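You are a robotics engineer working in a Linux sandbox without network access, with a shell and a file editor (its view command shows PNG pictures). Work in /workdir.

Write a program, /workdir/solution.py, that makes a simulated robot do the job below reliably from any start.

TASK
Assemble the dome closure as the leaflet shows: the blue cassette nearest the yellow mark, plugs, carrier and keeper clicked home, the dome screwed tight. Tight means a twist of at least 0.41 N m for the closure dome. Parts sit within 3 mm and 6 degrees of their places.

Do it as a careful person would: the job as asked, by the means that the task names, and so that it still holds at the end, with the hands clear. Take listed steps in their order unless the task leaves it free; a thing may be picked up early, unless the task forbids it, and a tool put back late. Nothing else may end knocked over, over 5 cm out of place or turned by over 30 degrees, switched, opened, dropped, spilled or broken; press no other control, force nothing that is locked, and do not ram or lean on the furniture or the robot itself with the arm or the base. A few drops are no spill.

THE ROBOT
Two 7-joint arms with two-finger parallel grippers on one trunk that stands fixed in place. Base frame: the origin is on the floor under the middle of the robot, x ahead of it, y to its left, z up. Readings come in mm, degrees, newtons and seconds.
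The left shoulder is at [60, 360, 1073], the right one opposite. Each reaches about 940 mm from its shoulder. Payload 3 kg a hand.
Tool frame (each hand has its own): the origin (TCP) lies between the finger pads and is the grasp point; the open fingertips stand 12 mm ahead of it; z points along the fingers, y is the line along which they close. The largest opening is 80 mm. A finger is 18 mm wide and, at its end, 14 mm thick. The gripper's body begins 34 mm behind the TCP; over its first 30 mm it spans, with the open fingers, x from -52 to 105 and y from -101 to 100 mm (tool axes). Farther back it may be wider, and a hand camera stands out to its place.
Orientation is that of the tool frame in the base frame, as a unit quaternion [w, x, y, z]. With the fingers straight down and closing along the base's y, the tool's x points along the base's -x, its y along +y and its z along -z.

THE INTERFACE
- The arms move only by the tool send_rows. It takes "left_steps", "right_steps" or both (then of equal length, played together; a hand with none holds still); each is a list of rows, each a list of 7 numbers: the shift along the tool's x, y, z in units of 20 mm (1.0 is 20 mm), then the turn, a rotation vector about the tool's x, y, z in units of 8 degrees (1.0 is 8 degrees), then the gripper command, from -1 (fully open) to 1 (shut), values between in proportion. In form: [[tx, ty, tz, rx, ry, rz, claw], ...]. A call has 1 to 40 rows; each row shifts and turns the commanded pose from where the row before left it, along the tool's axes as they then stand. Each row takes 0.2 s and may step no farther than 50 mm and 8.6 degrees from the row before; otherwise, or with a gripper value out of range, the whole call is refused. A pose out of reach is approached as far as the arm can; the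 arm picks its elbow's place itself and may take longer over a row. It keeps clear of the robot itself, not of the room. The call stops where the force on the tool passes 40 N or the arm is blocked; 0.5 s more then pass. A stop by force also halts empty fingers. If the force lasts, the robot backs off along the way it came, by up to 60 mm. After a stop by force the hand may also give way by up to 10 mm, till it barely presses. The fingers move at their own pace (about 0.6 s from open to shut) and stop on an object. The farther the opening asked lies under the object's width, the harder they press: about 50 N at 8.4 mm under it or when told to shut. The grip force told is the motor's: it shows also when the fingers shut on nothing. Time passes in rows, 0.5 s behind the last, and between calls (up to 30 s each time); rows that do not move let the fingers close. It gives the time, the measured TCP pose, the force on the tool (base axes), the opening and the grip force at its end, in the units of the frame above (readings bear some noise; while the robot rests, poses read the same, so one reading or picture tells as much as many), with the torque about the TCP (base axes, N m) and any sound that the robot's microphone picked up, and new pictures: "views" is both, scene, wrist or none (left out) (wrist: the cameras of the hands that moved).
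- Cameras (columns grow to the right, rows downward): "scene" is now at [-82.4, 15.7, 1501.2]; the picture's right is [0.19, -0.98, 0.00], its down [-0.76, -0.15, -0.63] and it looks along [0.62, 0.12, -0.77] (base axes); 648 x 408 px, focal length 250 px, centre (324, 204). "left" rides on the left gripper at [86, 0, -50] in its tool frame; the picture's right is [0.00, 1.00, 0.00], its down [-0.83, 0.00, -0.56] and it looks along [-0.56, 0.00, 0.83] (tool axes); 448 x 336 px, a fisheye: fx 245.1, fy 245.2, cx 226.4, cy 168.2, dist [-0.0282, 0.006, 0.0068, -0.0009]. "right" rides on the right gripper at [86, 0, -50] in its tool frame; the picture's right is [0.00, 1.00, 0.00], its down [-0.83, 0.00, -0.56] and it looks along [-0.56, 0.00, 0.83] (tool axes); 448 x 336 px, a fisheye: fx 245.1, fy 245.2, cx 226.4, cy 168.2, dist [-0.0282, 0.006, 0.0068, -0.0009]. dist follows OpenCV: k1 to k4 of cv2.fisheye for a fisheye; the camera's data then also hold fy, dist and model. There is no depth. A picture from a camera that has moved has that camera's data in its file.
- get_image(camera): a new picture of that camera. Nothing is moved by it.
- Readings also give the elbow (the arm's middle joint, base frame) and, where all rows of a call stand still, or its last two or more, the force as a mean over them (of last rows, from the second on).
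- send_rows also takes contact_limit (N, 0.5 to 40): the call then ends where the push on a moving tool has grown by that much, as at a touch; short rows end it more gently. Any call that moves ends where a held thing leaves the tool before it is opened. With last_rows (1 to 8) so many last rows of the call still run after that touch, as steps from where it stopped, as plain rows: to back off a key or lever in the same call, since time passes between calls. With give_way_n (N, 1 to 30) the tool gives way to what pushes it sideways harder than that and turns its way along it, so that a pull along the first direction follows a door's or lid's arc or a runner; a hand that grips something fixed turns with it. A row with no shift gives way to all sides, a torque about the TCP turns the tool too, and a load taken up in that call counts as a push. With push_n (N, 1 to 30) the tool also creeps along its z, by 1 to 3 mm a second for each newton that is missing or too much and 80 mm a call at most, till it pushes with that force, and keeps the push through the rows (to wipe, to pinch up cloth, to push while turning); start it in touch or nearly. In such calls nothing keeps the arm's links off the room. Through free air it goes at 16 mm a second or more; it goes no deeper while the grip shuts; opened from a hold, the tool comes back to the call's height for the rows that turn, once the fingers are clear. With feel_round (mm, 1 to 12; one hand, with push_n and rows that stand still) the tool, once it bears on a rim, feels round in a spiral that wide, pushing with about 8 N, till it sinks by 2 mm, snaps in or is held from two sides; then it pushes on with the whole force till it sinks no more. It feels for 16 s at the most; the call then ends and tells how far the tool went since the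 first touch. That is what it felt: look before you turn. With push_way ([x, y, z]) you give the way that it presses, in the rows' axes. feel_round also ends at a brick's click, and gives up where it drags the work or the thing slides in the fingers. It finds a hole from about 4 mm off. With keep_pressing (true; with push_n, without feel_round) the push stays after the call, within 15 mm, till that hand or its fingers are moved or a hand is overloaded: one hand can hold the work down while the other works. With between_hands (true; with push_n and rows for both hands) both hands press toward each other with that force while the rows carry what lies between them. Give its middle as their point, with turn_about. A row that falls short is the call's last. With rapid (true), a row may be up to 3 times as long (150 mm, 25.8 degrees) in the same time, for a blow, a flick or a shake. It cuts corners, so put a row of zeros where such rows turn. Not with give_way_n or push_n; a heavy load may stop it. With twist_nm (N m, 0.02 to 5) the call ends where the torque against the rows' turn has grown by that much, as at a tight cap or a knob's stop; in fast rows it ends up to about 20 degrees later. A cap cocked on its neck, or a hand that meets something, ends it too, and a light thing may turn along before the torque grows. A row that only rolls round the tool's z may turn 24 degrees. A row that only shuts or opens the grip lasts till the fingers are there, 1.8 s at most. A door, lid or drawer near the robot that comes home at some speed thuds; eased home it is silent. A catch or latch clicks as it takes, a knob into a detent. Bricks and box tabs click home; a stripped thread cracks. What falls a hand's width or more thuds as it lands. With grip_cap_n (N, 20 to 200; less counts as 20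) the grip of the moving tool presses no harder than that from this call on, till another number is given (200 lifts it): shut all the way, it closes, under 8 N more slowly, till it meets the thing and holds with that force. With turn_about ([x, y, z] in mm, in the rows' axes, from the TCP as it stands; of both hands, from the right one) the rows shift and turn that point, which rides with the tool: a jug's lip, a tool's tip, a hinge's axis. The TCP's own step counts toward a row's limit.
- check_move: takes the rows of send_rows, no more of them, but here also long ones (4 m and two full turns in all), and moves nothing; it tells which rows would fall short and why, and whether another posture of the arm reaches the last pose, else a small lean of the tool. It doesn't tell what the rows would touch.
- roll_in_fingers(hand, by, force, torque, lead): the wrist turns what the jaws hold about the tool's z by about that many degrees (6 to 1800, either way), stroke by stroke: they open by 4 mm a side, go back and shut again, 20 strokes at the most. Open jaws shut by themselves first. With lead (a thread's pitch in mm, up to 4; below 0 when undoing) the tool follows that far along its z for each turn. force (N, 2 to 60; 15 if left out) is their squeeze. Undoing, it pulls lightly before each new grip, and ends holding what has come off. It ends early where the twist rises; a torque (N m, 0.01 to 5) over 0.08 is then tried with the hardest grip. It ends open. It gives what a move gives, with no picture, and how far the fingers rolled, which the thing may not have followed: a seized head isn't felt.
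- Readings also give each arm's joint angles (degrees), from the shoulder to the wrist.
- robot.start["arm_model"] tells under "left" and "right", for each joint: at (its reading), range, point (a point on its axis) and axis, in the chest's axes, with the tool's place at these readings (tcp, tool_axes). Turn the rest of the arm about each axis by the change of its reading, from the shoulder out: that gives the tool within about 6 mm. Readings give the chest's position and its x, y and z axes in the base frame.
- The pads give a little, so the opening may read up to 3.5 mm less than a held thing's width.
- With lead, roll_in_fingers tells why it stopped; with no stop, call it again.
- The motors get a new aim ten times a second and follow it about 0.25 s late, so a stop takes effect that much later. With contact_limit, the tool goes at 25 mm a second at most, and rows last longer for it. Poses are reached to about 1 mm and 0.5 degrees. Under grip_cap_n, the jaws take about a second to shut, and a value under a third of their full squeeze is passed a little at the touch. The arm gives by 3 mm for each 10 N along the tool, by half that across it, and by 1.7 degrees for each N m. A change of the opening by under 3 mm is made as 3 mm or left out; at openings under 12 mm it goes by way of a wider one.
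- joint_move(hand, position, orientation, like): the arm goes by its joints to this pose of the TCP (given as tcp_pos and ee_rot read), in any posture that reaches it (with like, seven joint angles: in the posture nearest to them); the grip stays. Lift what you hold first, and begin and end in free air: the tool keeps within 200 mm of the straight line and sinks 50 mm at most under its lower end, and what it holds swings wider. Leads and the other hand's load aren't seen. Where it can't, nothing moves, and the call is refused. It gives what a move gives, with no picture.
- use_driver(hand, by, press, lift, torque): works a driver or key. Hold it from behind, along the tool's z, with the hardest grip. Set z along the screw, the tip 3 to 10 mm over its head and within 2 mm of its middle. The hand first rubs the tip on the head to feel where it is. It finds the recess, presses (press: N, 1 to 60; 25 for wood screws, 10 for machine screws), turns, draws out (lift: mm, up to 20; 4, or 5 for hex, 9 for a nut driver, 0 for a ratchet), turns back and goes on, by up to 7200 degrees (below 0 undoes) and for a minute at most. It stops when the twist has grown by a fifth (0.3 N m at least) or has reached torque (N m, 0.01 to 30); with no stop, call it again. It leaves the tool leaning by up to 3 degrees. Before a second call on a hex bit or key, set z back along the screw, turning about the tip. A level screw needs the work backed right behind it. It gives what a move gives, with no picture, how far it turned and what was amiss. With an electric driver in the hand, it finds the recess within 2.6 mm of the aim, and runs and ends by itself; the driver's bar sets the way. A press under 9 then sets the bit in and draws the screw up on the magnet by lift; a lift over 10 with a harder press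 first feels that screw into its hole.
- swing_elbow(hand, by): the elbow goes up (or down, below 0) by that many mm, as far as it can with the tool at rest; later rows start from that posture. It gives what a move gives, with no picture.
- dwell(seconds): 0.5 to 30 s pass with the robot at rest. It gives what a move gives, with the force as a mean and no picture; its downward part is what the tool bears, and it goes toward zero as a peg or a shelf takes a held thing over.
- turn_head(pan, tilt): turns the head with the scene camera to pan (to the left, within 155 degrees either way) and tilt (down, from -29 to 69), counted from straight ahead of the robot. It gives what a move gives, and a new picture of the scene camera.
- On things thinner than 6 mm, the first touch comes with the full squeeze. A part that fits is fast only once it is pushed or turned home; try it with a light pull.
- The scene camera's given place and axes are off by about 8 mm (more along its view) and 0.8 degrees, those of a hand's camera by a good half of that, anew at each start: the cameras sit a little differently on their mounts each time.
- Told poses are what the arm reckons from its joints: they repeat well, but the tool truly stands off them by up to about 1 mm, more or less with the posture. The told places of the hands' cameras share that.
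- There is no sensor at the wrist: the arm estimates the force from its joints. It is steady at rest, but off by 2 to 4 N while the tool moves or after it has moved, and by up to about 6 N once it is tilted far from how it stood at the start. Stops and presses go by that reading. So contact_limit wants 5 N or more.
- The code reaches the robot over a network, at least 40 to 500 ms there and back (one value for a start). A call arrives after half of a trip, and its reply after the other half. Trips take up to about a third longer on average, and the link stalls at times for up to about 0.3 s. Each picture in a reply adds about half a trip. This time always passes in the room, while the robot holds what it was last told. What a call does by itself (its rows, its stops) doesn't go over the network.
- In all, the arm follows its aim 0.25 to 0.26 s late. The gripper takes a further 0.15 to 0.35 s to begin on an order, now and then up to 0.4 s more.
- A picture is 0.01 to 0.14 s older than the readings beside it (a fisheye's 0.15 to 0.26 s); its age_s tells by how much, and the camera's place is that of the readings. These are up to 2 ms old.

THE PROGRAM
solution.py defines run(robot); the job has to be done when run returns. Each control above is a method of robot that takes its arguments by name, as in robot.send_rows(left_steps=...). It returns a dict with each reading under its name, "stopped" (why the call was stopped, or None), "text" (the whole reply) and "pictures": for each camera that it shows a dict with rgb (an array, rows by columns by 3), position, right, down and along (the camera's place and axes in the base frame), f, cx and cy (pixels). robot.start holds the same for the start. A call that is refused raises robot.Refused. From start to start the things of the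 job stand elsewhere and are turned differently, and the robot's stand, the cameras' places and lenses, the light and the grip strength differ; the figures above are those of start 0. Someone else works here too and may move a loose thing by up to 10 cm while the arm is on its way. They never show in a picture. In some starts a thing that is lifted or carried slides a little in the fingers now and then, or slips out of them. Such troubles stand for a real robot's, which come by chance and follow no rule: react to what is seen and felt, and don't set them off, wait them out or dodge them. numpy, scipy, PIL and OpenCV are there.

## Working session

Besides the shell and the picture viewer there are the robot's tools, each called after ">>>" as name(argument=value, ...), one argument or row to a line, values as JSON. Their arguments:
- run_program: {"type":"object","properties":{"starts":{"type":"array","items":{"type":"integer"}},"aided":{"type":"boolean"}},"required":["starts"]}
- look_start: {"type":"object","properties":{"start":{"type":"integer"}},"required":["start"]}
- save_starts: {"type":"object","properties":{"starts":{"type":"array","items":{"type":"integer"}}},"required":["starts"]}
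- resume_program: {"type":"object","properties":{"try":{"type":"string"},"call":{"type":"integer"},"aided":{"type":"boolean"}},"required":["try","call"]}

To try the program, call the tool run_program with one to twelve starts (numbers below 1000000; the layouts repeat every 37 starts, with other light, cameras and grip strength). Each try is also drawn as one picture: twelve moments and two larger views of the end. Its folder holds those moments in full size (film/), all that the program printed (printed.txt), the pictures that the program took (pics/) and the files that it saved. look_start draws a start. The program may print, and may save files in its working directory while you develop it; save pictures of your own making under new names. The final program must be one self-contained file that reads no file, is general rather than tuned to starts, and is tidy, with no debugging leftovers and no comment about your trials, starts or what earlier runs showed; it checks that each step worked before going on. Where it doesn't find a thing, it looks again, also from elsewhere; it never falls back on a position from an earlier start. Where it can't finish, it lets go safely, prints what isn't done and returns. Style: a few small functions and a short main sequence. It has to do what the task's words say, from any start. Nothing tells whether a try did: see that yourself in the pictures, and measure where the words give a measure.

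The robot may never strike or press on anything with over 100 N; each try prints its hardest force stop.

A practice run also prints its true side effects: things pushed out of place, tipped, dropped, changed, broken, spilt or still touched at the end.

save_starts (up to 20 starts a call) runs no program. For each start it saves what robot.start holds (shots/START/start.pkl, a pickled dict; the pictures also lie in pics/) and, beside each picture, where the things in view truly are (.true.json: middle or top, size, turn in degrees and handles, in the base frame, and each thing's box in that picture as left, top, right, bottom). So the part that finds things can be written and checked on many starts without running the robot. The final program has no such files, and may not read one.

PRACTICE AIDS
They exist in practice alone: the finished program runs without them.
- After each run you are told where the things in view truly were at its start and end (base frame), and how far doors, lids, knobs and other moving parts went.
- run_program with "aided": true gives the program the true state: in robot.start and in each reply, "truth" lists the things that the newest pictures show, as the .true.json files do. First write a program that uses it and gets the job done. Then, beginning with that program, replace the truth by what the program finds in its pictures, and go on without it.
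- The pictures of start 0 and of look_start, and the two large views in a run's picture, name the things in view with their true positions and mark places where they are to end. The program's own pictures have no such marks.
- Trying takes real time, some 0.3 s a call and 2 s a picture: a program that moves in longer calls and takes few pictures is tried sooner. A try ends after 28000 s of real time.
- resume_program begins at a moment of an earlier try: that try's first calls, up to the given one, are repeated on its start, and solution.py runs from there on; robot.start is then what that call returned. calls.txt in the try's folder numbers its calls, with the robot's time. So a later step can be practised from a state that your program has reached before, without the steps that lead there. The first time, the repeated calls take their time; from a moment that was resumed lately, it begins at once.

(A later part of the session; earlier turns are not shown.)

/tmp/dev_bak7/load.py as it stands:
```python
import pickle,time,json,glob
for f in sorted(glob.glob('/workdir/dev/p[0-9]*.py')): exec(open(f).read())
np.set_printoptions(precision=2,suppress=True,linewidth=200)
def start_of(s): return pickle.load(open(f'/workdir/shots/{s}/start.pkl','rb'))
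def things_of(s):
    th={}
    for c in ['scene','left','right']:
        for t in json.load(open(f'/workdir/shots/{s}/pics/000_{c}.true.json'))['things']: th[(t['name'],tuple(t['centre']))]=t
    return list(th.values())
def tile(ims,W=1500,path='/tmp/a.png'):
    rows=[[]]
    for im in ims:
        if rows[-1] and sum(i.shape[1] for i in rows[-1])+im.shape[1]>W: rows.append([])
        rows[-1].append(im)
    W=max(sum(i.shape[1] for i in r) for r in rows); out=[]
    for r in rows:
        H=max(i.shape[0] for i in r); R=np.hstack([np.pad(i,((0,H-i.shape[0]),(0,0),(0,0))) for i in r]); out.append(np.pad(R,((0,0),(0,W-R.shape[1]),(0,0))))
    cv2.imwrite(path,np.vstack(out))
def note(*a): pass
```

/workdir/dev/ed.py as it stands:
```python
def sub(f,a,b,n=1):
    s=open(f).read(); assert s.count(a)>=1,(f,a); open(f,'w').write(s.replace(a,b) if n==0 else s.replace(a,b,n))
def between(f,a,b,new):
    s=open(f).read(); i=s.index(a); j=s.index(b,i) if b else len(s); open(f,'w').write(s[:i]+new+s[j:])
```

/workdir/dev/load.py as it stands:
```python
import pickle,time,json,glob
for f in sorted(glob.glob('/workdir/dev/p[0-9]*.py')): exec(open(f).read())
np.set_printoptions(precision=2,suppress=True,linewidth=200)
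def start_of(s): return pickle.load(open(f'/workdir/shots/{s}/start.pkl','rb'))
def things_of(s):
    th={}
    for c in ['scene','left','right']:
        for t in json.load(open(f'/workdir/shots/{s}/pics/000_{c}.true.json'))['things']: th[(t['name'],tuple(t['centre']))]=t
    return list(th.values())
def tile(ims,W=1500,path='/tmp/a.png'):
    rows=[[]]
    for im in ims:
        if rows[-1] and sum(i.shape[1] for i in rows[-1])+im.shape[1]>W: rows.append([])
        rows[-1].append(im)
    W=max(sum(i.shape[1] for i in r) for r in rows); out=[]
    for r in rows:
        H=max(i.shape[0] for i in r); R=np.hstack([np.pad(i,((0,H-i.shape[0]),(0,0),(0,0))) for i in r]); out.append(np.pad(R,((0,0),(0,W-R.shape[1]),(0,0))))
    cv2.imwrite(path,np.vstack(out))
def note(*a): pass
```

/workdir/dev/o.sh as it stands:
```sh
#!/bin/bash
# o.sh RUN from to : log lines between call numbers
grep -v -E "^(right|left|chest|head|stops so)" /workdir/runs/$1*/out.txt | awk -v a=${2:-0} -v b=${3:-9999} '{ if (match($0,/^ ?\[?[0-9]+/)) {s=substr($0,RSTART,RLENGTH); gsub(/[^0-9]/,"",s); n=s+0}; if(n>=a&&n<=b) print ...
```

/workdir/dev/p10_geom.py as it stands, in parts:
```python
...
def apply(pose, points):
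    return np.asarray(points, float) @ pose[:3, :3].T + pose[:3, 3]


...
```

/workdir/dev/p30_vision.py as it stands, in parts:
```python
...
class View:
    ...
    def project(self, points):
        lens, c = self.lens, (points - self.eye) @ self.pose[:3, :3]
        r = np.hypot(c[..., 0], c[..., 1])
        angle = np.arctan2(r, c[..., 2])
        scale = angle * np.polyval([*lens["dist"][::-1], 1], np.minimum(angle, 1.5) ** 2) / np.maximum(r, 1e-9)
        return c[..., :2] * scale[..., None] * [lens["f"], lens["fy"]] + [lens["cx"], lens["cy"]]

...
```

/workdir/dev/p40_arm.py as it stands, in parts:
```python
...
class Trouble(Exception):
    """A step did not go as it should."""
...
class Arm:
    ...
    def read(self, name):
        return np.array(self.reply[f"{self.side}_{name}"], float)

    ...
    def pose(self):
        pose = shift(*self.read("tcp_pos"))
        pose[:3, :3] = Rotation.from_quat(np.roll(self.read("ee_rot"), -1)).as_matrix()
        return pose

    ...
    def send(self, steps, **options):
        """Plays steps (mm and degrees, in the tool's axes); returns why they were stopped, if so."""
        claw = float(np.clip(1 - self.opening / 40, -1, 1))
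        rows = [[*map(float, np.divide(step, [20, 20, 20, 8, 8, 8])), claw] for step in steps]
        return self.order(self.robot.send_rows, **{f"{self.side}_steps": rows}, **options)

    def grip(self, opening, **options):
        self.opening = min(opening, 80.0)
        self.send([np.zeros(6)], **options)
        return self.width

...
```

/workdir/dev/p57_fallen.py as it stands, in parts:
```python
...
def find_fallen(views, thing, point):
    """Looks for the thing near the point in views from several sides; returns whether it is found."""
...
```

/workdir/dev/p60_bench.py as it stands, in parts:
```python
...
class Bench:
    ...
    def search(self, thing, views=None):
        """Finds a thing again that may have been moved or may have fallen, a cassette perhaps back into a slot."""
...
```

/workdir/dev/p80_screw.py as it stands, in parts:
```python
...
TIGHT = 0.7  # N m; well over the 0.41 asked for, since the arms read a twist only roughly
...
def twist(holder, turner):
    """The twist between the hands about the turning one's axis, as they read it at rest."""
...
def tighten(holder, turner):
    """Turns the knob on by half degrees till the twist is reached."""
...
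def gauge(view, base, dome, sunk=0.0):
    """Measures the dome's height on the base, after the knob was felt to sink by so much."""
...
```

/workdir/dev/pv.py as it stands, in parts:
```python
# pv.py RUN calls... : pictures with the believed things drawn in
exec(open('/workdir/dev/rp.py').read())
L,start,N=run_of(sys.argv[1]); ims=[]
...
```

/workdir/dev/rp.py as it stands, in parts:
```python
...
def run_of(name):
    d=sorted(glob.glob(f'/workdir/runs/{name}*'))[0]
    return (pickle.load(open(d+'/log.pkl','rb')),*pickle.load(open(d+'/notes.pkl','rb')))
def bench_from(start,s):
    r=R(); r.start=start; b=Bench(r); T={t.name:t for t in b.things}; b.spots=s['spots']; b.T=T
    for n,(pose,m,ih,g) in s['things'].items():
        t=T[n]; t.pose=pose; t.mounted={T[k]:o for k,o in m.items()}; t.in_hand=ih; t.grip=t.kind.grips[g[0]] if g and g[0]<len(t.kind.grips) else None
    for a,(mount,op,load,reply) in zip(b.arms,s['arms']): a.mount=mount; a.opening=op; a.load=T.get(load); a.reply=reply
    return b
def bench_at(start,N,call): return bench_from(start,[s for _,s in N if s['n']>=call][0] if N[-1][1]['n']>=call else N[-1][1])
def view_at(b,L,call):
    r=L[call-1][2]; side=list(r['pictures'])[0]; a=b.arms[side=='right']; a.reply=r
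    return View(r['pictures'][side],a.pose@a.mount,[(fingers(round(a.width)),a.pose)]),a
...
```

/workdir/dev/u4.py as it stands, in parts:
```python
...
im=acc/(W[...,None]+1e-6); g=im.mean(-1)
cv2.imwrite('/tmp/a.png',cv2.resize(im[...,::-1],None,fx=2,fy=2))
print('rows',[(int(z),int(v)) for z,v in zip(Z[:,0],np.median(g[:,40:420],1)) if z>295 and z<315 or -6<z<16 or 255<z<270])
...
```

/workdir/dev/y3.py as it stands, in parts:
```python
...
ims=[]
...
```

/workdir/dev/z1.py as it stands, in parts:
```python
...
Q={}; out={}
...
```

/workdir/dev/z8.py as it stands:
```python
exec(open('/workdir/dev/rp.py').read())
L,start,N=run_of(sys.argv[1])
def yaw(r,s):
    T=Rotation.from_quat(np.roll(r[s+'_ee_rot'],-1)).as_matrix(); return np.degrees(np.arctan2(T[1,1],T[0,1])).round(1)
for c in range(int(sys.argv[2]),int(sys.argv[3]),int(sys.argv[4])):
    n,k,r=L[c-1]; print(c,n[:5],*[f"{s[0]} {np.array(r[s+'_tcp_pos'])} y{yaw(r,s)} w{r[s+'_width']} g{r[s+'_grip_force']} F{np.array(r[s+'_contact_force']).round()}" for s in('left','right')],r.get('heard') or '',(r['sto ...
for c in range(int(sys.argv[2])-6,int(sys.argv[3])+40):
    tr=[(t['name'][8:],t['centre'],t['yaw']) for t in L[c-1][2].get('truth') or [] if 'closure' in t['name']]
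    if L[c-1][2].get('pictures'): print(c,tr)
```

```bash
cd /workdir/dev; export OMP_NUM_THREADS=1 OPENBLAS_NUM_THREADS=1; python z8.py 043_start131 1879 1975 6 | cut -c1-220; python z8.py 043_start131 2053 2072 3 | cut -c1-220; cat rp.py
```

```text
1879 roll_ l [470.8  98.9 917.7] y13.9 w71.6 g0.1 F[2. 2. 2.] r [384.6 100.4 759. ] y-91.1 w21.9 g35.5 F[-3. -1. -1.]  
1885 dwell l [470.9  99.3 916.7] y54.4 w47.2 g34.9 F[4. 1. 1.] r [384.6 100.5 759. ] y-91.1 w21.9 g35.8 F[-3. -1. -0.]  
1891 dwell l [471.1  99.2 916.8] y54.1 w47.2 g34.7 F[2. 0. 3.] r [384.9 100.5 759. ] y-91.2 w21.9 g35.1 F[-2. -1. -0.]  
1897 dwell l [471.2  98.9 916.9] y53.3 w47.2 g34.6 F[3. 0. 5.] r [385.1 100.8 759. ] y-91.4 w21.9 g34.8 F[-1.  1. -0.]  
1903 dwell l [471.1  98.4 917.2] y52.4 w47.2 g35.0 F[2. 2. 5.] r [385.2 100.7 758.9] y-91.5 w21.9 g35.5 F[-0.  1. -0.]  
1909 dwell l [471.   98.4 917.3] y51.5 w47.2 g35.2 F[1. 2. 3.] r [385.3 100.5 758.9] y-91.5 w21.9 g35.1 F[ 0. -1. -0.]  
1915 dwell l [470.9  98.5 917.3] y50.4 w47.2 g34.4 F[2. 0. 3.] r [385.3 100.6 758.9] y-91.7 w21.9 g34.9 F[ 0. -0.  0.]  
1921 dwell l [470.8  98.4 917.3] y49.0 w47.5 g34.9 F[2. 1. 1.] r [385.3 100.5 758.9] y-91.6 w21.9 g34.7 F[-1. -0.  1.]  
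1927 dwell l [470.6  98.4 917.3] y48.3 w47.5 g34.9 F[1. 1. 3.] r [385.3 100.3 758.9] y-91.6 w21.9 g34.9 F[-0. -2.  0.]  
1933 dwell l [470.2  98.5 917.3] y46.9 w47.5 g34.9 F[1. 1. 3.] r [385.3 100.4 758.9] y-91.6 w21.9 g35.2 F[-0. -1.  0.]  
1939 dwell l [470.1  98.6 917.3] y46.2 w47.5 g35.0 F[3. 2. 1.] r [385.3 100.3 758.9] y-91.7 w21.9 g35.3 F[-1. -1.  1.]  
1945 dwell l [470.   98.5 917.2] y45.3 w47.2 g35.4 F[4. 2. 1.] r [385.3 100.3 758.9] y-91.6 w21.9 g34.9 F[-1. -1.  1.]  
1951 dwell l [470.   98.6 917.3] y44.1 w47.2 g35.5 F[4. 2. 1.] r [385.3 100.3 758.9] y-91.7 w21.9 g35.1 F[-1. -1.  1.]  
1957 dwell l [470.1  98.5 917.3] y43.1 w47.2 g34.8 F[2. 3. 2.] r [385.3 100.3 758.9] y-91.6 w21.9 g34.6 F[ 0. -2.  0.]  
1963 dwell l [470.4  98.4 917.1] y42.1 w47.2 g35.0 F[-0.  2.  2.] r [385.4 100.3 758.9] y-91.7 w21.9 g35.1 F[ 0. -2.  0.]  
1969 dwell l [470.1  98.5 917.4] y41.0 w47.0 g34.4 F[3. 3. 0.] r [385.4 100.2 759. ] y-91.6 w21.9 g34.8 F[-1. -2.  1.]  
1877 [('base', [471.0, 99.0, 766.0], -1.0), ('dome', [471.0, 99.0, 853.0], -36.0)]
1999 [('base', [471.0, 98.0, 766.0], -1.0), ('dome', [471.0, 98.0, 844.0], -42.0)]
2053 roll_ l [511.1  -0.5 918.8] y-8.4 w72.1 g0.2 F[3. 1. 1.] r [424.5  -2.6 759.2] y-90.0 w21.9 g35.3 F[-5. -4.  0.]  the twist at the wrist rose to the torqu
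2056 send_ l [511.1  -0.5 918.8] y-8.4 w46.7 g34.6 F[2. 1. 1.] r [424.5  -2.5 759.2] y-90.0 w21.9 g34.6 F[-3. -4. -1.]  
2059 send_ l [511.2  -0.4 918.8] y-8.5 w46.7 g34.7 F[3. 1. 1.] r [424.6  -2.3 759.2] y-90.2 w21.9 g35.1 F[-3. -2. -1.]  
2062 send_ l [511.3  -0.5 918.8] y-8.8 w46.7 g35.5 F[3. 0. 1.] r [424.7  -2.  759.2] y-90.5 w21.9 g35.4 F[-3. -1. -0.]  
2065 send_ l [511.3  -0.5 918.8] y-8.9 w46.7 g35.0 F[2. 1. 2.] r [424.8  -1.6 759.5] y-90.4 w21.9 g35.1 F[-3. -0. -0.]  
2068 send_ l [511.4  -0.4 918.8] y-9.2 w46.7 g35.1 F[ 3. -0.  1.] r [424.9  -1.3 759.5] y-90.6 w21.9 g34.7 F[-3.  0. -1.]  
2071 send_ l [511.3  -0.6 918.7] y-10.4 w57.8 g0.1 F[2. 2. 1.] r [425.2  -2.3 759.5] y-90.0 w21.9 g34.3 F[-1. -2.  0.]  
2051 [('base', [511.0, -1.0, 766.0], 0.0), ('dome', [511.0, -1.0, 844.0], -41.0)]
2073 [('base', [511.0, -2.0, 766.0], 0.0), ('dome', [511.0, -2.0, 844.0], -41.0)]
# offline replay helpers: L,start,N=run_of(name); b=bench_at(start,N,call); v=view_at(b,L,call)
exec(open('/workdir/dev/load.py').read()); exec(open('/workdir/dev/x_truth.py').read())
import sys
def say(*a): pass
class R: Refused=Exception
def run_of(name):
    d=sorted(glob.glob(f'/workdir/runs/{name}*'))[0]
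    return (pickle.load(open(d+'/log.pkl','rb')),*pickle.load(open(d+'/notes.pkl','rb')))
def bench_from(start,s):
    r=R(); r.start=start; b=Bench(r); T={t.name:t for t in b.things}; b.spots=s['spots']; b.T=T
    for n,(pose,m,ih,g) in s['things'].items():
        t=T[n]; t.pose=pose; t.mounted={T[k]:o for k,o in m.items()}; t.in_hand=ih; t.grip=t.kind.grips[g[0]] if g and g[0]<len(t.kind.grips) else None
    for a,(mount,op,load,reply) in zip(b.arms,s['arms']): a.mount=mount; a.opening=op; a.load=T.get(load); a.reply=reply
    return b
def bench_at(start,N,call): return bench_from(start,[s for _,s in N if s['n']>=call][0] if N[-1][1]['n']>=call else N[-1][1])
def view_at(b,L,call):
    r=L[call-1][2]; side=list(r['pictures'])[0]; a=b.arms[side=='right']; a.reply=r
    return View(r['pictures'][side],a.pose@a.mount,[(fingers(round(a.width)),a.pose)]),a
def overlay(v,items,sc=4,pad=25):
    im=cv2.resize(v.lens['rgb'][...,::-1].copy(),None,fx=sc,fy=sc,interpolation=cv2.INTER_CUBIC); im=(255*(im/255.)**0.7).astype(np.uint8); P=[]
    for shape,pose,c in items:
        px=v.edges(shape,pose)[1]; P+=list(px)
        for p in px: cv2.circle(im,tuple(np.int32((p+.5)*sc)),1,c,-1)
    if not P: return im[::-sc,::-sc]
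    lo=np.maximum(np.min(P,0)-pad,0).astype(int)*sc; hi=(np.max(P,0)+pad).astype(int)*sc
    return im[lo[1]:hi[1],lo[0]:hi[0]][::-1,::-1]
def gi(th,g): return [i for i,h in enumerate(th.kind.grips) if h is g][0]Traceback (most recent call last):
  File "/workdir/dev/z8.py", line 8, in <module>
    tr=[(t['name'][8:],t['centre'],t['yaw']) for t in L[c-1][2].get('truth') or [] if 'closure' in t['name']]
                                                      ~^^^^^
IndexError: list index out of range
```

```bash
cd /workdir; tail -40 runs/043_start131/printed.txt | cut -c1-400; ls runs/043_start131/film
```

```text
ring: dropped on purpose; trying again
first plug: the first plug isn't where it was; trying again
first plug: dropped on purpose; trying again
green cassette: dropped on purpose; trying again
green cassette: the base isn't where it was; trying again
green cassette: the green cassette has slipped out of the fingers; trying again
orange cassette: dropped on purpose; trying again
blue cassette: the blue cassette can't be set in as it is held; trying again
blue cassette: dropped on purpose; trying again
keeper: dropped on purpose; trying again
dome: the twist doesn't rise; trying again
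The closure is assembled and its dome is tight.

00_0s.png
01_79s.png
02_170s.png
03_345s.png
04_535s.png
05_909s.png
06_1155s.png
07_1615s.png
08_1986s.png
09_2739s.png
10_3198s.png
11_3615s.png
```

```bash
cd /workdir/dev; export OMP_NUM_THREADS=1 OPENBLAS_NUM_THREADS=1; cat > z9.py <<'E'
import pickle,glob,re,sys,numpy as np
from scipy.spatial.transform import Rotation
def yaw(r,s):
    T=Rotation.from_quat(np.roll(r[s+'_ee_rot'],-1)).as_matrix(); return np.degrees(np.arctan2(T[1,1],T[0,1]))
for d in sorted(sum((glob.glob(f'/workdir/runs/{p}_*') for p in sys.argv[1:]),[])):
    try: L=pickle.load(open(d+'/log.pkl','rb'))
    except Exception as e: continue
    R=[i for i,(n,k,r) in enumerate(L) if n=='roll_in_fingers']
    if not R: continue
    def tr(i,step):
        while 0<=i<len(L):
            t={t['name'][8:]:t for t in L[i][2].get('truth') or [] if 'closure' in t['name']}
            if L[i][2].get('pictures') and 'dome' in t and 'base' in t: return t['dome']['yaw']-t['base']['yaw'],t['dome']['centre'][2]
            i+=step
        return np.nan,0
    R=[i for i in R if i<R[0]+5]
    a,b=tr(R[0],-1),tr(R[-1],1); s=L[R[0]][1]['hand']; o='left' if s=='right' else 'right'
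    rolled=sum(float(re.search(r'fingers rolled: (\S+)',L[i][2]['text']).group(1)) for i in R)
    j=R[-1]+3; e=j
    while L[e+1][0]=='dwell' or L[e+1][2][s+'_width']<50: e+=1
    tot=(a[0]-b[0]+180)%360-180+1080
    print(d[14:],s[0],f"total {tot:.0f} z {a[1]}->{b[1]} rolled {rolled:.0f} hand {yaw(L[j][2],s)-yaw(L[e][2],s):.1f} holder {yaw(L[j][2],o)-yaw(L[e][2],o):.1f} w {L[j][2][s+'_width']}->{L[e][2][s+'_width']} g {L[e][2][s+'_grip_force']} steps {(e-j)//3}")
E
python z9.py 036 037 038 042 043
```

```text
036_start55 l total 1085 z 853.0->844.0 rolled 1074 hand 1.7 holder 0.8 w 47.2->47.2 g 27.0 steps 6
036_start56 l total 1085 z 853.0->844.0 rolled 1084 hand 0.9 holder 0.7 w 47.1->47.1 g 44.3 steps 4
036_start60 r total 1086 z 853.0->844.0 rolled 1076 hand 1.4 holder 0.7 w 47.5->47.5 g 30.2 steps 5
036_start61 l total 1085 z 853.0->844.0 rolled 1074 hand 1.6 holder 0.7 w 46.9->46.9 g 36.6 steps 5
036_start62 r total 1085 z 853.0->844.0 rolled 1068 hand 1.7 holder -359.0 w 46.7->46.7 g 43.1 steps 6
036_start63 l total 1086 z 853.0->844.0 rolled 1090 hand 3.5 holder 0.7 w 46.8->46.8 g 36.5 steps 10
036_start64 l total 1086 z 853.0->844.0 rolled 1074 hand 2.6 holder 0.7 w 47.0->47.0 g 44.3 steps 8
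036_start65 l total 1084 z 853.0->844.0 rolled 1105 hand 0.8 holder 0.4 w 47.2->47.2 g 44.9 steps 4
036_start66 l total 1086 z 853.0->844.0 rolled 1083 hand 2.1 holder 0.6 w 47.1->47.3 g 36.7 steps 7
036_start70 l total 1085 z 853.0->844.0 rolled 1084 hand 1.1 holder 0.6 w 46.7->46.7 g 37.3 steps 5
037_start43 l total 1085 z 853.0->844.0 rolled 1088 hand 1.6 holder 0.7 w 46.8->46.8 g 35.9 steps 6
037_start47 r total 1083 z 853.0->844.0 rolled 1078 hand 1.1 holder 0.5 w 47.0->47.0 g 48.7 steps 4
037_start54 l total 1084 z 853.0->844.0 rolled 1087 hand 0.9 holder 0.4 w 46.7->46.7 g 41.0 steps 4
037_start56 r total 1085 z 853.0->844.0 rolled 1088 hand 1.4 holder 0.7 w 47.1->47.1 g 43.6 steps 5
037_start68 l total 1084 z 853.0->844.0 rolled 1041 hand 0.7 holder 0.3 w 46.6->46.6 g 37.2 steps 3
037_start69 r total 1085 z 853.0->844.0 rolled 1082 hand 1.6 holder 0.7 w 47.2->47.2 g 44.2 steps 7
037_start71 l total 1084 z 853.0->844.0 rolled 1071 hand 1.1 holder 0.2 w 46.8->46.8 g 34.3 steps 4
037_start72 r total 1119 z 853.0->850.0 rolled 399 hand 0.0 holder 0.0 w 62.1->62.1 g 0.0 steps 0
037_start73 l total 1084 z 853.0->844.0 rolled 1074 hand 0.7 holder 0.5 w 47.1->47.1 g 32.9 steps 4
038_start104 l total 1085 z 853.0->844.0 rolled 1074 hand 1.1 holder 0.9 w 47.4->47.4 g 39.8 steps 4
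038_start105 l total 1085 z 853.0->844.0 rolled 1084 hand 2.0 holder 0.8 w 47.2->47.2 g 30.4 steps 7
038_start109 r total 1085 z 853.0->844.0 rolled 1090 hand 1.3 holder 0.7 w 47.4->47.4 g 40.2 steps 5
038_start79 r total 1085 z 853.0->844.0 rolled 1079 hand 1.5 holder 0.9 w 46.8->46.8 g 36.5 steps 6
038_start82 l total 1085 z 853.0->844.0 rolled 1088 hand 1.4 holder 0.6 w 47.5->47.5 g 41.1 steps 6
038_start85 l total 1084 z 853.0->844.0 rolled 1088 hand 0.8 holder 0.6 w 47.4->47.4 g 37.9 steps 4
038_start87 l total 1085 z 853.0->844.0 rolled 1074 hand 1.4 holder 0.7 w 47.2->47.2 g 40.1 steps 6
038_start88 r total 1084 z 853.0->844.0 rolled 1095 hand 1.2 holder 0.6 w 46.7->46.7 g 39.0 steps 5
038_start93 r total 1084 z 853.0->844.0 rolled 1056 hand 1.1 holder 0.7 w 47.4->47.4 g 42.6 steps 4
038_start96 l total 1086 z 853.0->844.0 rolled 1098 hand 11.7 holder 1.2 w 47.3->46.8 g 28.8 steps 26
038_start97 r total 1085 z 853.0->844.0 rolled 1102 hand 2.1 holder 0.7 w 47.0->47.2 g 32.2 steps 7
042_start132 l total 1080 z 787.0->787.0 rolled 0 hand 0.0 holder 0.0 w 62.1->62.1 g 0.0 steps 0
042_start133 r total 1085 z 853.0->844.0 rolled 1079 hand 0.9 holder 0.6 w 47.2->47.2 g 37.4 steps 4
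042_start134 r total 1085 z 853.0->844.0 rolled 1088 hand 1.8 holder 1.1 w 47.1->47.1 g 40.7 steps 7
042_start135 l total 1086 z 853.0->844.0 rolled 1074 hand 2.4 holder 0.9 w 47.3->47.3 g 36.5 steps 8
042_start155 r total 1085 z 853.0->844.0 rolled 1084 hand 1.3 holder 0.5 w 46.7->46.7 g 40.2 steps 5
043_start131 l total 1086 z 853.0->844.0 rolled 1076 hand 14.3 holder 0.5 w 47.2->47.0 g 34.2 steps 30
043_start136 l total 1085 z 853.0->844.0 rolled 1098 hand 1.5 holder 0.7 w 47.5->47.5 g 34.8 steps 5
043_start137 r total 1085 z 853.0->844.0 rolled 1079 hand 2.6 holder 0.9 w 47.3->47.3 g 39.0 steps 8
043_start139 r total 1085 z 853.0->844.0 rolled 1079 hand 1.4 holder 0.7 w 46.6->46.6 g 36.6 steps 5
043_start140 r total 1085 z 853.0->844.0 rolled 1089 hand 7.9 holder 0.7 w 47.1->46.8 g 42.0 steps 18
043_start141 l total 1085 z 853.0->844.0 rolled 1074 hand 0.7 holder 0.5 w 47.0->47.0 g 36.8 steps 4
```

```bash
cd /workdir/dev; export OMP_NUM_THREADS=1 OPENBLAS_NUM_THREADS=1; python - <<'E'
from ed import *
between('p80_screw.py','def tighten(','def gauge(','''def tighten(holder, turner):
    """Turns the knob on by half degrees till the twist is reached; fingers that slip round it take a new grip."""
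    for _ in range(5):
        slack = twist(holder, turner)
        turner.grip(0, grip_cap_n=200)
        for _ in range(12):
            turner.send([[0, 0, 0, 0, 0, 0.5]])
            if twist(holder, turner) - slack > TIGHT:
                return
        turner.grip(turner.width + 11)
    raise Trouble("the twist doesn't rise")


''')
E
./o.sh 043_start130 | grep -E "keeper" | grep -v -E "loose|tracked" | cut -c1-150 | head -90
```

```text
 61 keeper found q0.81 n187 [304.6 -366.2 740. 0. -0. -99.2] E[1. -0. -0.]
 727 keeper found q0.71 n163 [-1.8 0.1 -0.1 0. 0. -1.8] E[-1. -0. -0.]
 727 PLAN keeper right [5] 1.1 direct
 749 keeper held q0.66 n127 [0. 0. 0.1 0.1 0. -0.1] E[0. 1. -1.]
 753 CHAOS keeper [527.2 -277.1 900.7 0.6 0.4 -87.2]
keeper: dropped on purpose; trying again
 805 keeper found q0.50 n558 [-108.6 -9.7 -160.7 -0.2 -0.6 5.5] E[-0. -2. -0.]
 805 keeper fallen c0.28 3/33 q0.55 n840 [418.7 -285.2 755.8 116.7 137.1 -0. ] E[-0. -0. 2.]
 864 keeper found q0.51 n558 [-0.4 0.3 -15.7 -1.2 180. -0. ] E[-1. 0. -0.]
 864 keeper fallen c0.24 0/33 q0.40 n841 [420.6 -285.9 758.4 124.8 -108.1 -27.8] E[-1. -1. 5.]
 864 PLAN keeper left [8] 5.4 [494.8 -255.2 757. 91.5 -37.9 -33.5]
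 876 keeper held q0.20 n188 [0. 0.1 0. -0.1 0. 0.1] E[-2. -2. 4.]
keeper: the keeper isn't seen in the fingers as it was taken; trying again
 938 keeper found q0.58 n560 [-15.4 -18.6 -16.9 -96.9 4.9 4.3] E[0. 0. -0.]
 938 keeper fallen c0.30 3/33 q0.59 n811 [479.7 -273.7 755.4 -61.5 -169.1 0. ] E[1. 0. 2.]
 938 PLAN keeper right [8] 7.4 [556.8 -220. 757. 74.4 -74.4 -65.8]
 960 keeper held q0.67 n174 [-0. -0. 0. 0.1 0. -0.1] E[-0. 0. 1.]
 978 keeper found q0.83 n280 [-13.5 -0.2 -1.6 -173. -0. 0.4] E[1. -0. -1.]
 978 PLAN keeper right [6] 3.1 direct
 990 keeper held q0.78 n230 [0.2 -0.2 0.1 -0.2 0.4 0.1] E[0. 0. 0.]
 998 keeper held q0.62 n230 [0.1 -0.2 0. -0.1 0.2 0. ] E[1. -0. 1.]
 1000 keeper held q0.77 n230 [0.1 -0.2 0. -0.1 0.1 0. ] E[0. -1. 1.]
 1005 keeper held q0.64 n229 [0. -0.1 -0.1 -0.1 -0.6 0. ] E[0. -0. 1.]
 1010 keeper held q0.92 n227 [0. -0. -0. -0. 0. 0.] E[0. -1. 2.]
 1015 keeper held q0.91 n227 [0. -0. -0. -0. 0. 0.] E[0. -1. 3.]
 1020 keeper held q0.92 n227 [0.1 -0. 0. -0. 0. 0. ] E[-0. -1. 2.]
 1025 keeper held q0.92 n227 [0.1 -0. 0. -0. 0. 0. ] E[-0. -1. 2.]
 1030 keeper held q0.92 n227 [0. -0. 0. -0. 0. 0.] E[1. -1. 2.]
 1035 keeper held q0.91 n227 [0.1 -0. 0. -0. 0. 0.1] E[0. -1. 3.]
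keeper: the keeper doesn't go in; trying again
 1088 keeper found q0.41 n558 [14.3 15.3 -16.9 -90. -1.8 -1.8] 
 1088 keeper fallen c0.46 2/33 q0.49 n840 [565. -203.8 760. 64.3 153.6 36.8] 
 1088 PLAN keeper right [8] 10.4 [556.8 -220. 757. 74.4 -74.4 -65.8]
 1103 keeper held q0.32 n187 [-0. -0.1 -0. 0.3 -0. -0.2] E[-2. -2. 7.]
 1121 keeper found q0.82 n161 [-20.8 -0.1 -16.9 -97. -0.2 -0.2] 
 1121 PLAN keeper left [0] 0.8 direct
 1144 keeper held q0.50 n116 [0. 0.1 -0. -0. 1. 0.1] E[-0. 1. 1.]
 1151 keeper held q0.71 n116 [-0.4 0.1 -0.1 -0. 2. 0. ] E[-0. 0. 1.]
 1153 keeper held q0.74 n116 [-0.5 0.1 -0.1 -0.1 2.1 0. ] E[0. -0. 1.]
 1159 keeper held q0.74 n116 [-0.5 0.1 -0.1 -0.1 2.1 0. ] E[0. -0. 1.]
 1165 keeper held q0.75 n116 [-0.5 0.1 -0.1 -0.1 2. 0. ] E[0. -0. 1.]
 1171 keeper held q0.74 n116 [-0.5 0.1 -0.2 -0.1 1.9 0. ] E[0. -1. 1.]
 1177 keeper held q0.73 n116 [-0.5 0.1 -0.2 -0.1 1.8 -0. ] E[1. 0. 1.]
 1183 keeper held q0.63 n116 [-0.5 0.1 -0.3 -0. 1.3 0.1] E[-0. -0. 1.]
 1189 keeper held q0.72 n116 [-0.5 0.1 -0.3 0. 1.1 0. ] E[0. 0. 1.]
 1195 keeper held q0.74 n116 [-0.5 0. -0.3 -0. 1.2 0.1] E[-0. -0. 1.]
keeper: the keeper doesn't go in; trying again
 1269 keeper found q0.53 n534 [-1.4 0.2 -0. -0. 0. -0.1] E[-0. 0. 1.]
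 1269 keeper fallen c0.49 4/33 q0.51 n815 [548.2 -223.6 758.8 -1. -173.8 -45.5] E[-1. -0. 6.]
 1269 PLAN keeper right [8] 12.6 [556.8 -220. 757. 74.4 -74.4 -65.8]
 1291 keeper held q0.20 n186 [-0. -0.1 -0. 0.1 0. -0. ] E[1. -3. 5.]
 1306 keeper found q0.81 n186 [-26.1 1. -17. -97. -0.6 -0.5] E[-0. 1. -0.]
 1306 PLAN keeper left [3] 2.1 direct
 1329 keeper held q0.66 n132 [-0.1 0.1 0.1 -0.1 0.3 0. ] E[2. -0. -1.]
 1335 keeper held q0.72 n132 [0.1 0.1 0.3 0. 1. 0.1] E[-0. -2. -0.]
 1337 keeper held q0.73 n132 [0. 0.1 0.3 -0. 1.1 0.1] E[0. -2. -1.]
 1343 keeper held q0.72 n132 [0. 0.1 0.3 0. 1.1 0. ] E[-0. -2. -1.]
 1349 keeper held q0.73 n132 [0. 0.1 0.3 0. 1.1 0.1] E[0. -2. -1.]
 1355 keeper held q0.74 n132 [0. 0.1 0.3 -0. 1.1 0.1] E[-0. -2. -1.]
 1361 keeper held q0.74 n132 [0.1 0.1 0.3 0. 1.1 0. ] E[0. -2. -1.]
 1367 keeper held q0.73 n132 [0.1 0.1 0.2 0.1 0.7 -0. ] E[-0. -2. -1.]
 1373 keeper held q0.74 n132 [0.1 0.1 0.2 0.2 1. -0. ] E[0. -2. -1.]
 1379 keeper held q0.73 n132 [0.1 0.1 0.2 0.1 0.7 -0. ] E[0. -2. -0.]
keeper: the keeper doesn't go in; trying again
 1460 keeper found q0.52 n520 [0. 1.8 0.1 0. 0. 0.1] E[0. -0. 0.]
 1460 keeper fallen c0.33 1/33 q0.56 n802 [551.1 -218.8 757.2 180. -0.4 -0. ] E[1. -1. 3.]
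 1460 PLAN keeper right [8] 15.5 [556.8 -220. 757. 74.4 -74.4 -65.8]
 1483 keeper held q0.64 n189 [-0.2 0.4 0.2 -0.1 0.1 -0. ] E[-1. 0. 2.]
 1498 keeper found q0.66 n280 [-0.8 0. -1.6 7. -0.5 -0. ] E[0. -0. -1.]
 1498 PLAN keeper right [6] 7.6 direct
keeper: stopped in row 3 (right hand): touch by as much as was asked; the commanded pose now lies on the row's line, as far along as the tool got; try
 1527 keeper found q0.95 n179 [-0.2 0.1 0. -0. 0.1 -0. ] E[-0. 0. -1.]
 1527 PLAN keeper right [6] 8.4 direct
keeper: stopped in row 3 (right hand): touch by as much as was asked; the commanded pose now lies on the row's line, as far along as the tool got; try
 1562 keeper found q0.79 n280 [-12.9 -0.4 -0. 0. -179.4 -0. ] E[1. -0. -1.]
 1562 PLAN keeper right [6] 7.4 direct
 1574 keeper held q0.80 n230 [0.1 -0.2 0.1 -0.1 0.4 0. ] E[0. -0. 0.]
 1582 keeper held q0.64 n230 [0.1 -0.2 0. -0. 0.1 -0. ] E[0. -0. 0.]
 1584 keeper held q0.78 n231 [0.1 -0.1 0. -0. 0.1 -0. ] E[0. 0. 1.]
 1590 keeper held q0.79 n230 [0.1 0. 0. -0. 0.1 -0. ] E[-0. -0. 1.]
 1595 keeper held q0.60 n229 [-0. 0. -0.1 -0. -0.7 0. ] E[0. -0. 1.]
 1601 keeper held q0.78 n230 [0.1 -0.2 0. -0. 0.1 -0. ] E[-0. -1. 0.]
 1606 keeper held q0.49 n230 [0.1 0. -0. -0. -0.2 -0. ] E[0. 0. 1.]
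 1612 keeper held q0.86 n229 [0.3 -0. 0.3 -0. 1.7 0. ] E[0. -1. 0.]
 1618 keeper held q0.84 n229 [0.3 -0. 0.3 -0.1 1.7 0. ] E[0. -1. 0.]
 1624 keeper held q0.84 n229 [0.3 -0. 0.3 -0. 1.5 0. ] E[1. -0. 1.]
keeper: the keeper doesn't go in; trying again
 1696 keeper found q0.66 n656 [-9.8 -8.6 -1.4 0. -179.5 0. ] E[-0. 0. -1.]
 1696 keeper fallen c0.27 5/33 q0.70 n657 [545.6 -224.2 755.8 -84.9 35.4 -35.4] E[0. -0. -0.]
 1696 PLAN keeper left [6] 4.1 direct
```

```bash
cd /workdir/dev; export OMP_NUM_THREADS=1 OPENBLAS_NUM_THREADS=1; cat pv.py; cat > z10.py <<'E'
exec(open('/workdir/dev/rp.py').read())
L,start,N=run_of(sys.argv[1]); ims=[]
for c in map(int,sys.argv[2:]):
    b=bench_at(start,N,c); k=b.keeper
    while not L[c-1][2].get('pictures'): c-=1
    v,a=view_at(b,L,c)
    px=v.project(k.middle).astype(int); im=v.lens['rgb'][...,::-1]
    im=cv2.copyMakeBorder(im,60,60,60,60,0)[px[1]+15:px[1]+105,px[0]+15:px[0]+105]
    im=cv2.resize(im,None,fx=4,fy=4,interpolation=cv2.INTER_CUBIC)[::-1,::-1].copy(); cv2.putText(im,str(c),(5,20),0,0.7,(0,0,255),2); ims.append(im)
    print(c,[t for t in L[c-1][2].get('truth') if 'keeper' in t['name']])
while len(ims)%4: ims.append(ims[0]*0)
cv2.imwrite('/tmp/a.png',np.vstack([np.hstack(ims[i:i+4]) for i in range(0,len(ims),4)]))
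E
python z10.py 043_start130 727 805 864 938 978 1121 1269 1306 1498 1527 1562 1696 | cut -c1-250
```

```text
# pv.py RUN calls... : pictures with the believed things drawn in
exec(open('/workdir/dev/rp.py').read())
L,start,N=run_of(sys.argv[1]); ims=[]
for c in map(int,sys.argv[2:]):
    b=bench_at(start,N,c); v,a=view_at(b,L,c); im=cv2.resize(v.lens['rgb'][...,::-1].copy(),None,fx=1.5,fy=1.5,interpolation=cv2.INTER_CUBIC); im=(255*(im/255.)**0.75).astype(np.uint8)
    for t in b.things:
        if t.pose is not None and t is not b.leaflet:
            for p in v.toward(t).edges(t.shape,t.pose)[1][::2]: cv2.circle(im,tuple(np.int32((p+.5)*1.5)),0,(0,255,0),-1)
    im=im[::-1,::-1].copy(); cv2.putText(im,str(c),(5,20),0,.7,(0,0,255),2); ims.append(im)
tile(ims,1400)
727 [{'name': 'cassette keeper', 'centre': [304.0, -366.0, 747.0], 'size': [56.0, 31.0, 14.0], 'yaw': -101.0, 'tilt': 0, 'foot_top_z': [740.0, 754.0]}]
805 [{'name': 'cassette keeper', 'centre': [419.0, -285.0, 747.0], 'size': [56.0, 31.0, 14.0], 'yaw': -81.0, 'tilt': 180, 'foot_top_z': [740.0, 754.0]}]
864 [{'name': 'cassette keeper', 'centre': [419.0, -285.0, 747.0], 'size': [56.0, 31.0, 14.0], 'yaw': -81.0, 'tilt': 180, 'foot_top_z': [740.0, 754.0]}]
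938 [{'name': 'cassette keeper', 'centre': [479.0, -274.0, 747.0], 'size': [56.0, 31.0, 14.0], 'yaw': -40.0, 'tilt': 180, 'foot_top_z': [740.0, 754.0]}]
978 [{'name': 'cassette keeper', 'centre': [549.0, -220.0, 756.0], 'size': [56.0, 31.0, 14.0], 'yaw': -90.0, 'tilt': 90, 'foot_top_z': [740.0, 771.0]}]
1121 []
1269 [{'name': 'cassette keeper', 'centre': [549.0, -220.0, 747.0], 'size': [56.0, 31.0, 14.0], 'yaw': 180.0, 'tilt': 180, 'foot_top_z': [740.0, 754.0]}]
1306 [{'name': 'cassette keeper', 'centre': [531.0, -220.0, 747.0], 'size': [56.0, 31.0, 14.0], 'yaw': -90.0, 'tilt': 180, 'foot_top_z': [740.0, 754.0]}]
1498 [{'name': 'cassette keeper', 'centre': [549.0, -220.0, 756.0], 'size': [56.0, 31.0, 14.0], 'yaw': -90.0, 'tilt': 90, 'foot_top_z': [740.0, 771.0]}]
1527 [{'name': 'cassette keeper', 'centre': [549.0, -220.0, 756.0], 'size': [56.0, 31.0, 14.0], 'yaw': -90.0, 'tilt': 90, 'foot_top_z': [740.0, 771.0]}]
1562 [{'name': 'cassette keeper', 'centre': [549.0, -220.0, 756.0], 'size': [56.0, 31.0, 14.0], 'yaw': -90.0, 'tilt': 90, 'foot_top_z': [740.0, 771.0]}]
1696 [{'name': 'cassette keeper', 'centre': [550.0, -219.0, 756.0], 'size': [56.0, 31.0, 14.0], 'yaw': 135.0, 'tilt': 90, 'foot_top_z': [740.0, 771.0]}]
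```

View /tmp/a.png

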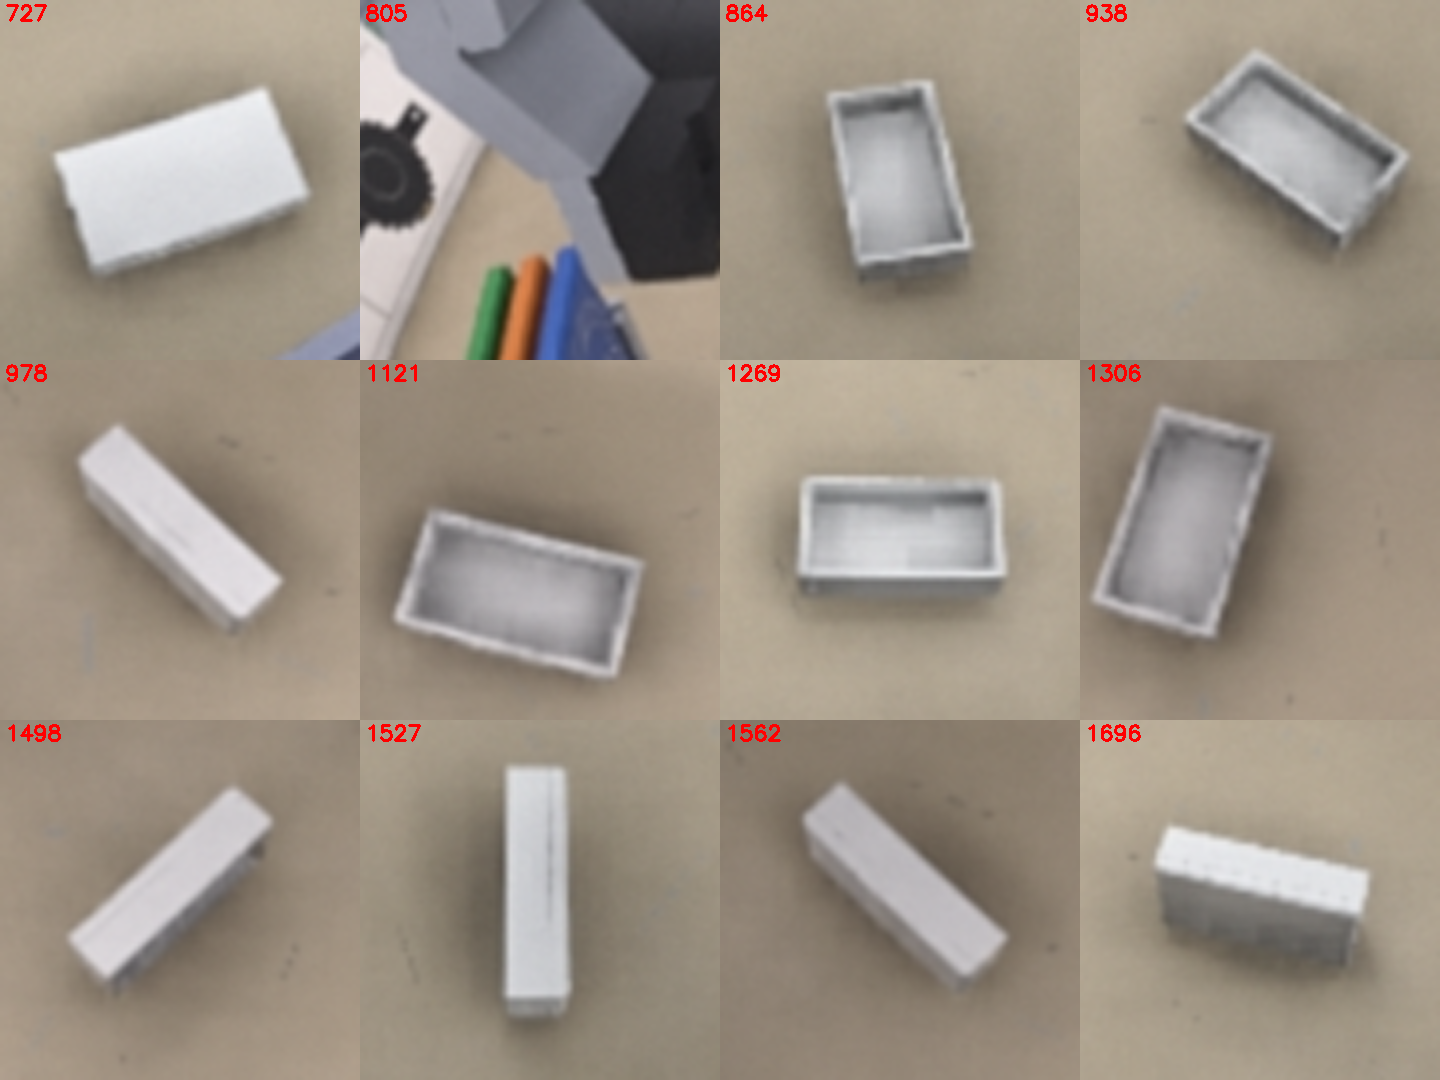

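```bash
cd /workdir/dev; cat z1.py z2.py lab.py | cut -c1-260; ls -la labcases.pkl
```

```text
exec(open('/workdir/dev/lab.py').read())
Q={}; out={}
def note(n,what=None,fit=None,last=None): Q['f']=(what,fit)
for i in eval(sys.argv[1]):
    b,t,vs,x=case(i); c=np.array(x['truth']['centre']); t0=time.time()
    for o in t.others:
        if o.shape is t.shape and np.linalg.norm(o.middle-c)<10: o.pose=None
    H=hints(vs[:1],t); d=[np.linalg.norm((h-c)[:2]) for h in H]; k=int(np.argmin(d)) if d else -1
    ok=find_fallen(vs[-3:],t,H[k] if d and d[k]<60 else c); what,f=Q['f']; out[i]=t.pose
    m=plan(b.arms,t,lifted(b.base.pose@t.seat,t.kind.drop),stages(t,b.spots)) if ok else None
    print(i,x['name'][:7].ljust(7),f"hint {k}/{len(H)}",ok,what[7:],f"q{f.quality:.2f} E{(apply(f.pose,t.shape.mid)-c).round(0)} z{c[2]-740:.0f} t{np.degrees(np.arccos(f.pose[2,2])):.0f}/{x['truth']['tilt']}", m and (gi(t,m.pick.grip),round(m.cost,1),m.goal[2,
pickle.dump(out,open(f'/tmp/z1_{sys.argv[2]}.pkl','wb'))
exec(open('/workdir/dev/lab.py').read())
P={**pickle.load(open('/tmp/z1_a.pkl','rb')),**pickle.load(open('/tmp/z1_b.pkl','rb'))}
class Done(Exception): pass
def restage(bench,move,thing): raise Done('restage '+thing.name)
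def hold_lug(bench,hold): raise Done('slide')
def drag(bench,way,pull): raise Done(f'drag {pull.round()} lean {lean(way.tool):.0f}')
def test(i,b,t):
    t0=time.time()
    try: make_room(b,t)
    except (Done,Trouble) as e: r=str(e)
    print(i,t.name,r,f'{time.time()-t0:.0f}s',flush=True)
for i in [2,17,21,26,31,33,36,38,39,40,45,48]:
    b,t,vs,x=case(i); t.pose=P[i]; test(i,b,t)
L,start,N=run_of('042_start131'); b=bench_from(start,[s for r,s in N if s['n']==526][0]); test(131,b,b.T['green cassette'])
# lab data -> labcases.pkl (compact: pictures, snapshots)
exec(open('/workdir/dev/rp.py').read())
import os
def build():
    out=[]
    for d in sorted(glob.glob('/workdir/runs/040*')):
        L,start,N=run_of(d.split('/')[-1]); start={k:v for k,v in start.items() if k not in('pictures','truth')}
        for x in pickle.load(open(d+'/lab.pkl','rb')):
            x['start']=start; x['run']=d[-3:]; x['replies']=[L[c-1] for c in x['calls']]
            out.append(x)
    pickle.dump(out,open('/workdir/dev/labcases.pkl','wb'))
if not os.path.exists('/workdir/dev/labcases.pkl'): build()
C=pickle.load(open('/workdir/dev/labcases.pkl','rb'))
def case(i):
    x=C[i]; b=bench_from(x['start'],x['snap']); vs=[view_at(b,x['replies'],k+1)[0] for k in range(len(x['calls']))]
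    return b,b.T[x['name']],vs,x
def crop(v,p,r=55,sc=3,items=()):
    im=cv2.resize(v.lens['rgb'][...,::-1].copy(),None,fx=sc,fy=sc,interpolation=cv2.INTER_CUBIC); im=(255*(im/255.)**0.7).astype(np.uint8)
    for shape,pose,c in items:
        for q in v.edges(shape,pose)[1]: cv2.circle(im,tuple(np.int32((q+.5)*sc)),1,c,-1)
    q=v.project(np.array(p,float)); im=np.pad(im,((r*sc,r*sc),(r*sc,r*sc),(0,0))); q=np.clip(q,0,[447,335]).astype(int)*sc
    return im[q[1]:q[1]+2*r*sc,q[0]:q[0]+2*r*sc][::-1,::-1].copy()
-rw-r--r-- 1 agent agent 93330020 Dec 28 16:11 labcases.pkl
```

```bash
cd /workdir/dev; export OMP_NUM_THREADS=1 OPENBLAS_NUM_THREADS=1; cat > z11.py <<'E'
exec(open('/workdir/dev/rp.py').read())
L,start,N=run_of('043_start130'); Q={}
def note(n,what=None,fit=None,last=None): Q['f']=(what,fit)
for c in (805,864,938,1088,1269,1460,1696):
    b=bench_from(start,[s for r,s in N if s['n']==c][-1]); k=b.keeper
    cs=[i for i in range(c,0,-1) if L[i-1][2].get('pictures')][:3]; vs=[view_at(b,L,i)[0] for i in cs]
    tr=[t for i in cs for t in L[i-1][2].get('truth') if 'keeper' in t['name']]
    p=np.array(tr[0]['centre']) if tr else np.array([565,-204,747.]); t0=time.time()
    ok=find_fallen(vs,k,p+[3,-3,10]); what,f=Q['f']
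    print(c,ok,what,f"q{f.quality:.2f} n{f.count} E{(apply(f.pose,k.shape.mid)-p).round(0)} t{np.degrees(np.arccos(f.pose[2,2])):.0f}/{tr and tr[0]['tilt']} {time.time()-t0:.0f}s")
E
python z11.py; (python z1.py "range(0,26)" a > /tmp/za0.txt & python z1.py "range(26,len(C))" b > /tmp/zb0.txt; wait); cat /tmp/za0.txt /tmp/zb0.txt | cut -c1-110
```

```text
805 True fallen c0.28 21/33 q0.56 n840 E[-0. -0.  2.] t180/180 16s
864 True fallen c0.11 13/33 q0.55 n840 E[-1. -0.  0.] t180/180 17s
938 True fallen c0.29 32/33 q0.60 n842 E[1. 0. 1.] t180/180 16s
1088 True fallen c0.46 0/33 q0.51 n840 E[2. 2. 7.] t154/[] 16s
1269 True fallen c0.49 32/33 q0.51 n815 E[-1. -0.  6.] t151/180 16s
1460 True fallen c0.33 1/33 q0.56 n801 E[ 1. -1.  4.] t180/180 12s
1696 True fallen c0.27 1/33 q0.70 n658 E[ 0. -0. -0.] t90/90 14s
Still running in the background as job /tmp/bash_jobs.1000/3e9386a7ed8e (pid 13628).
```

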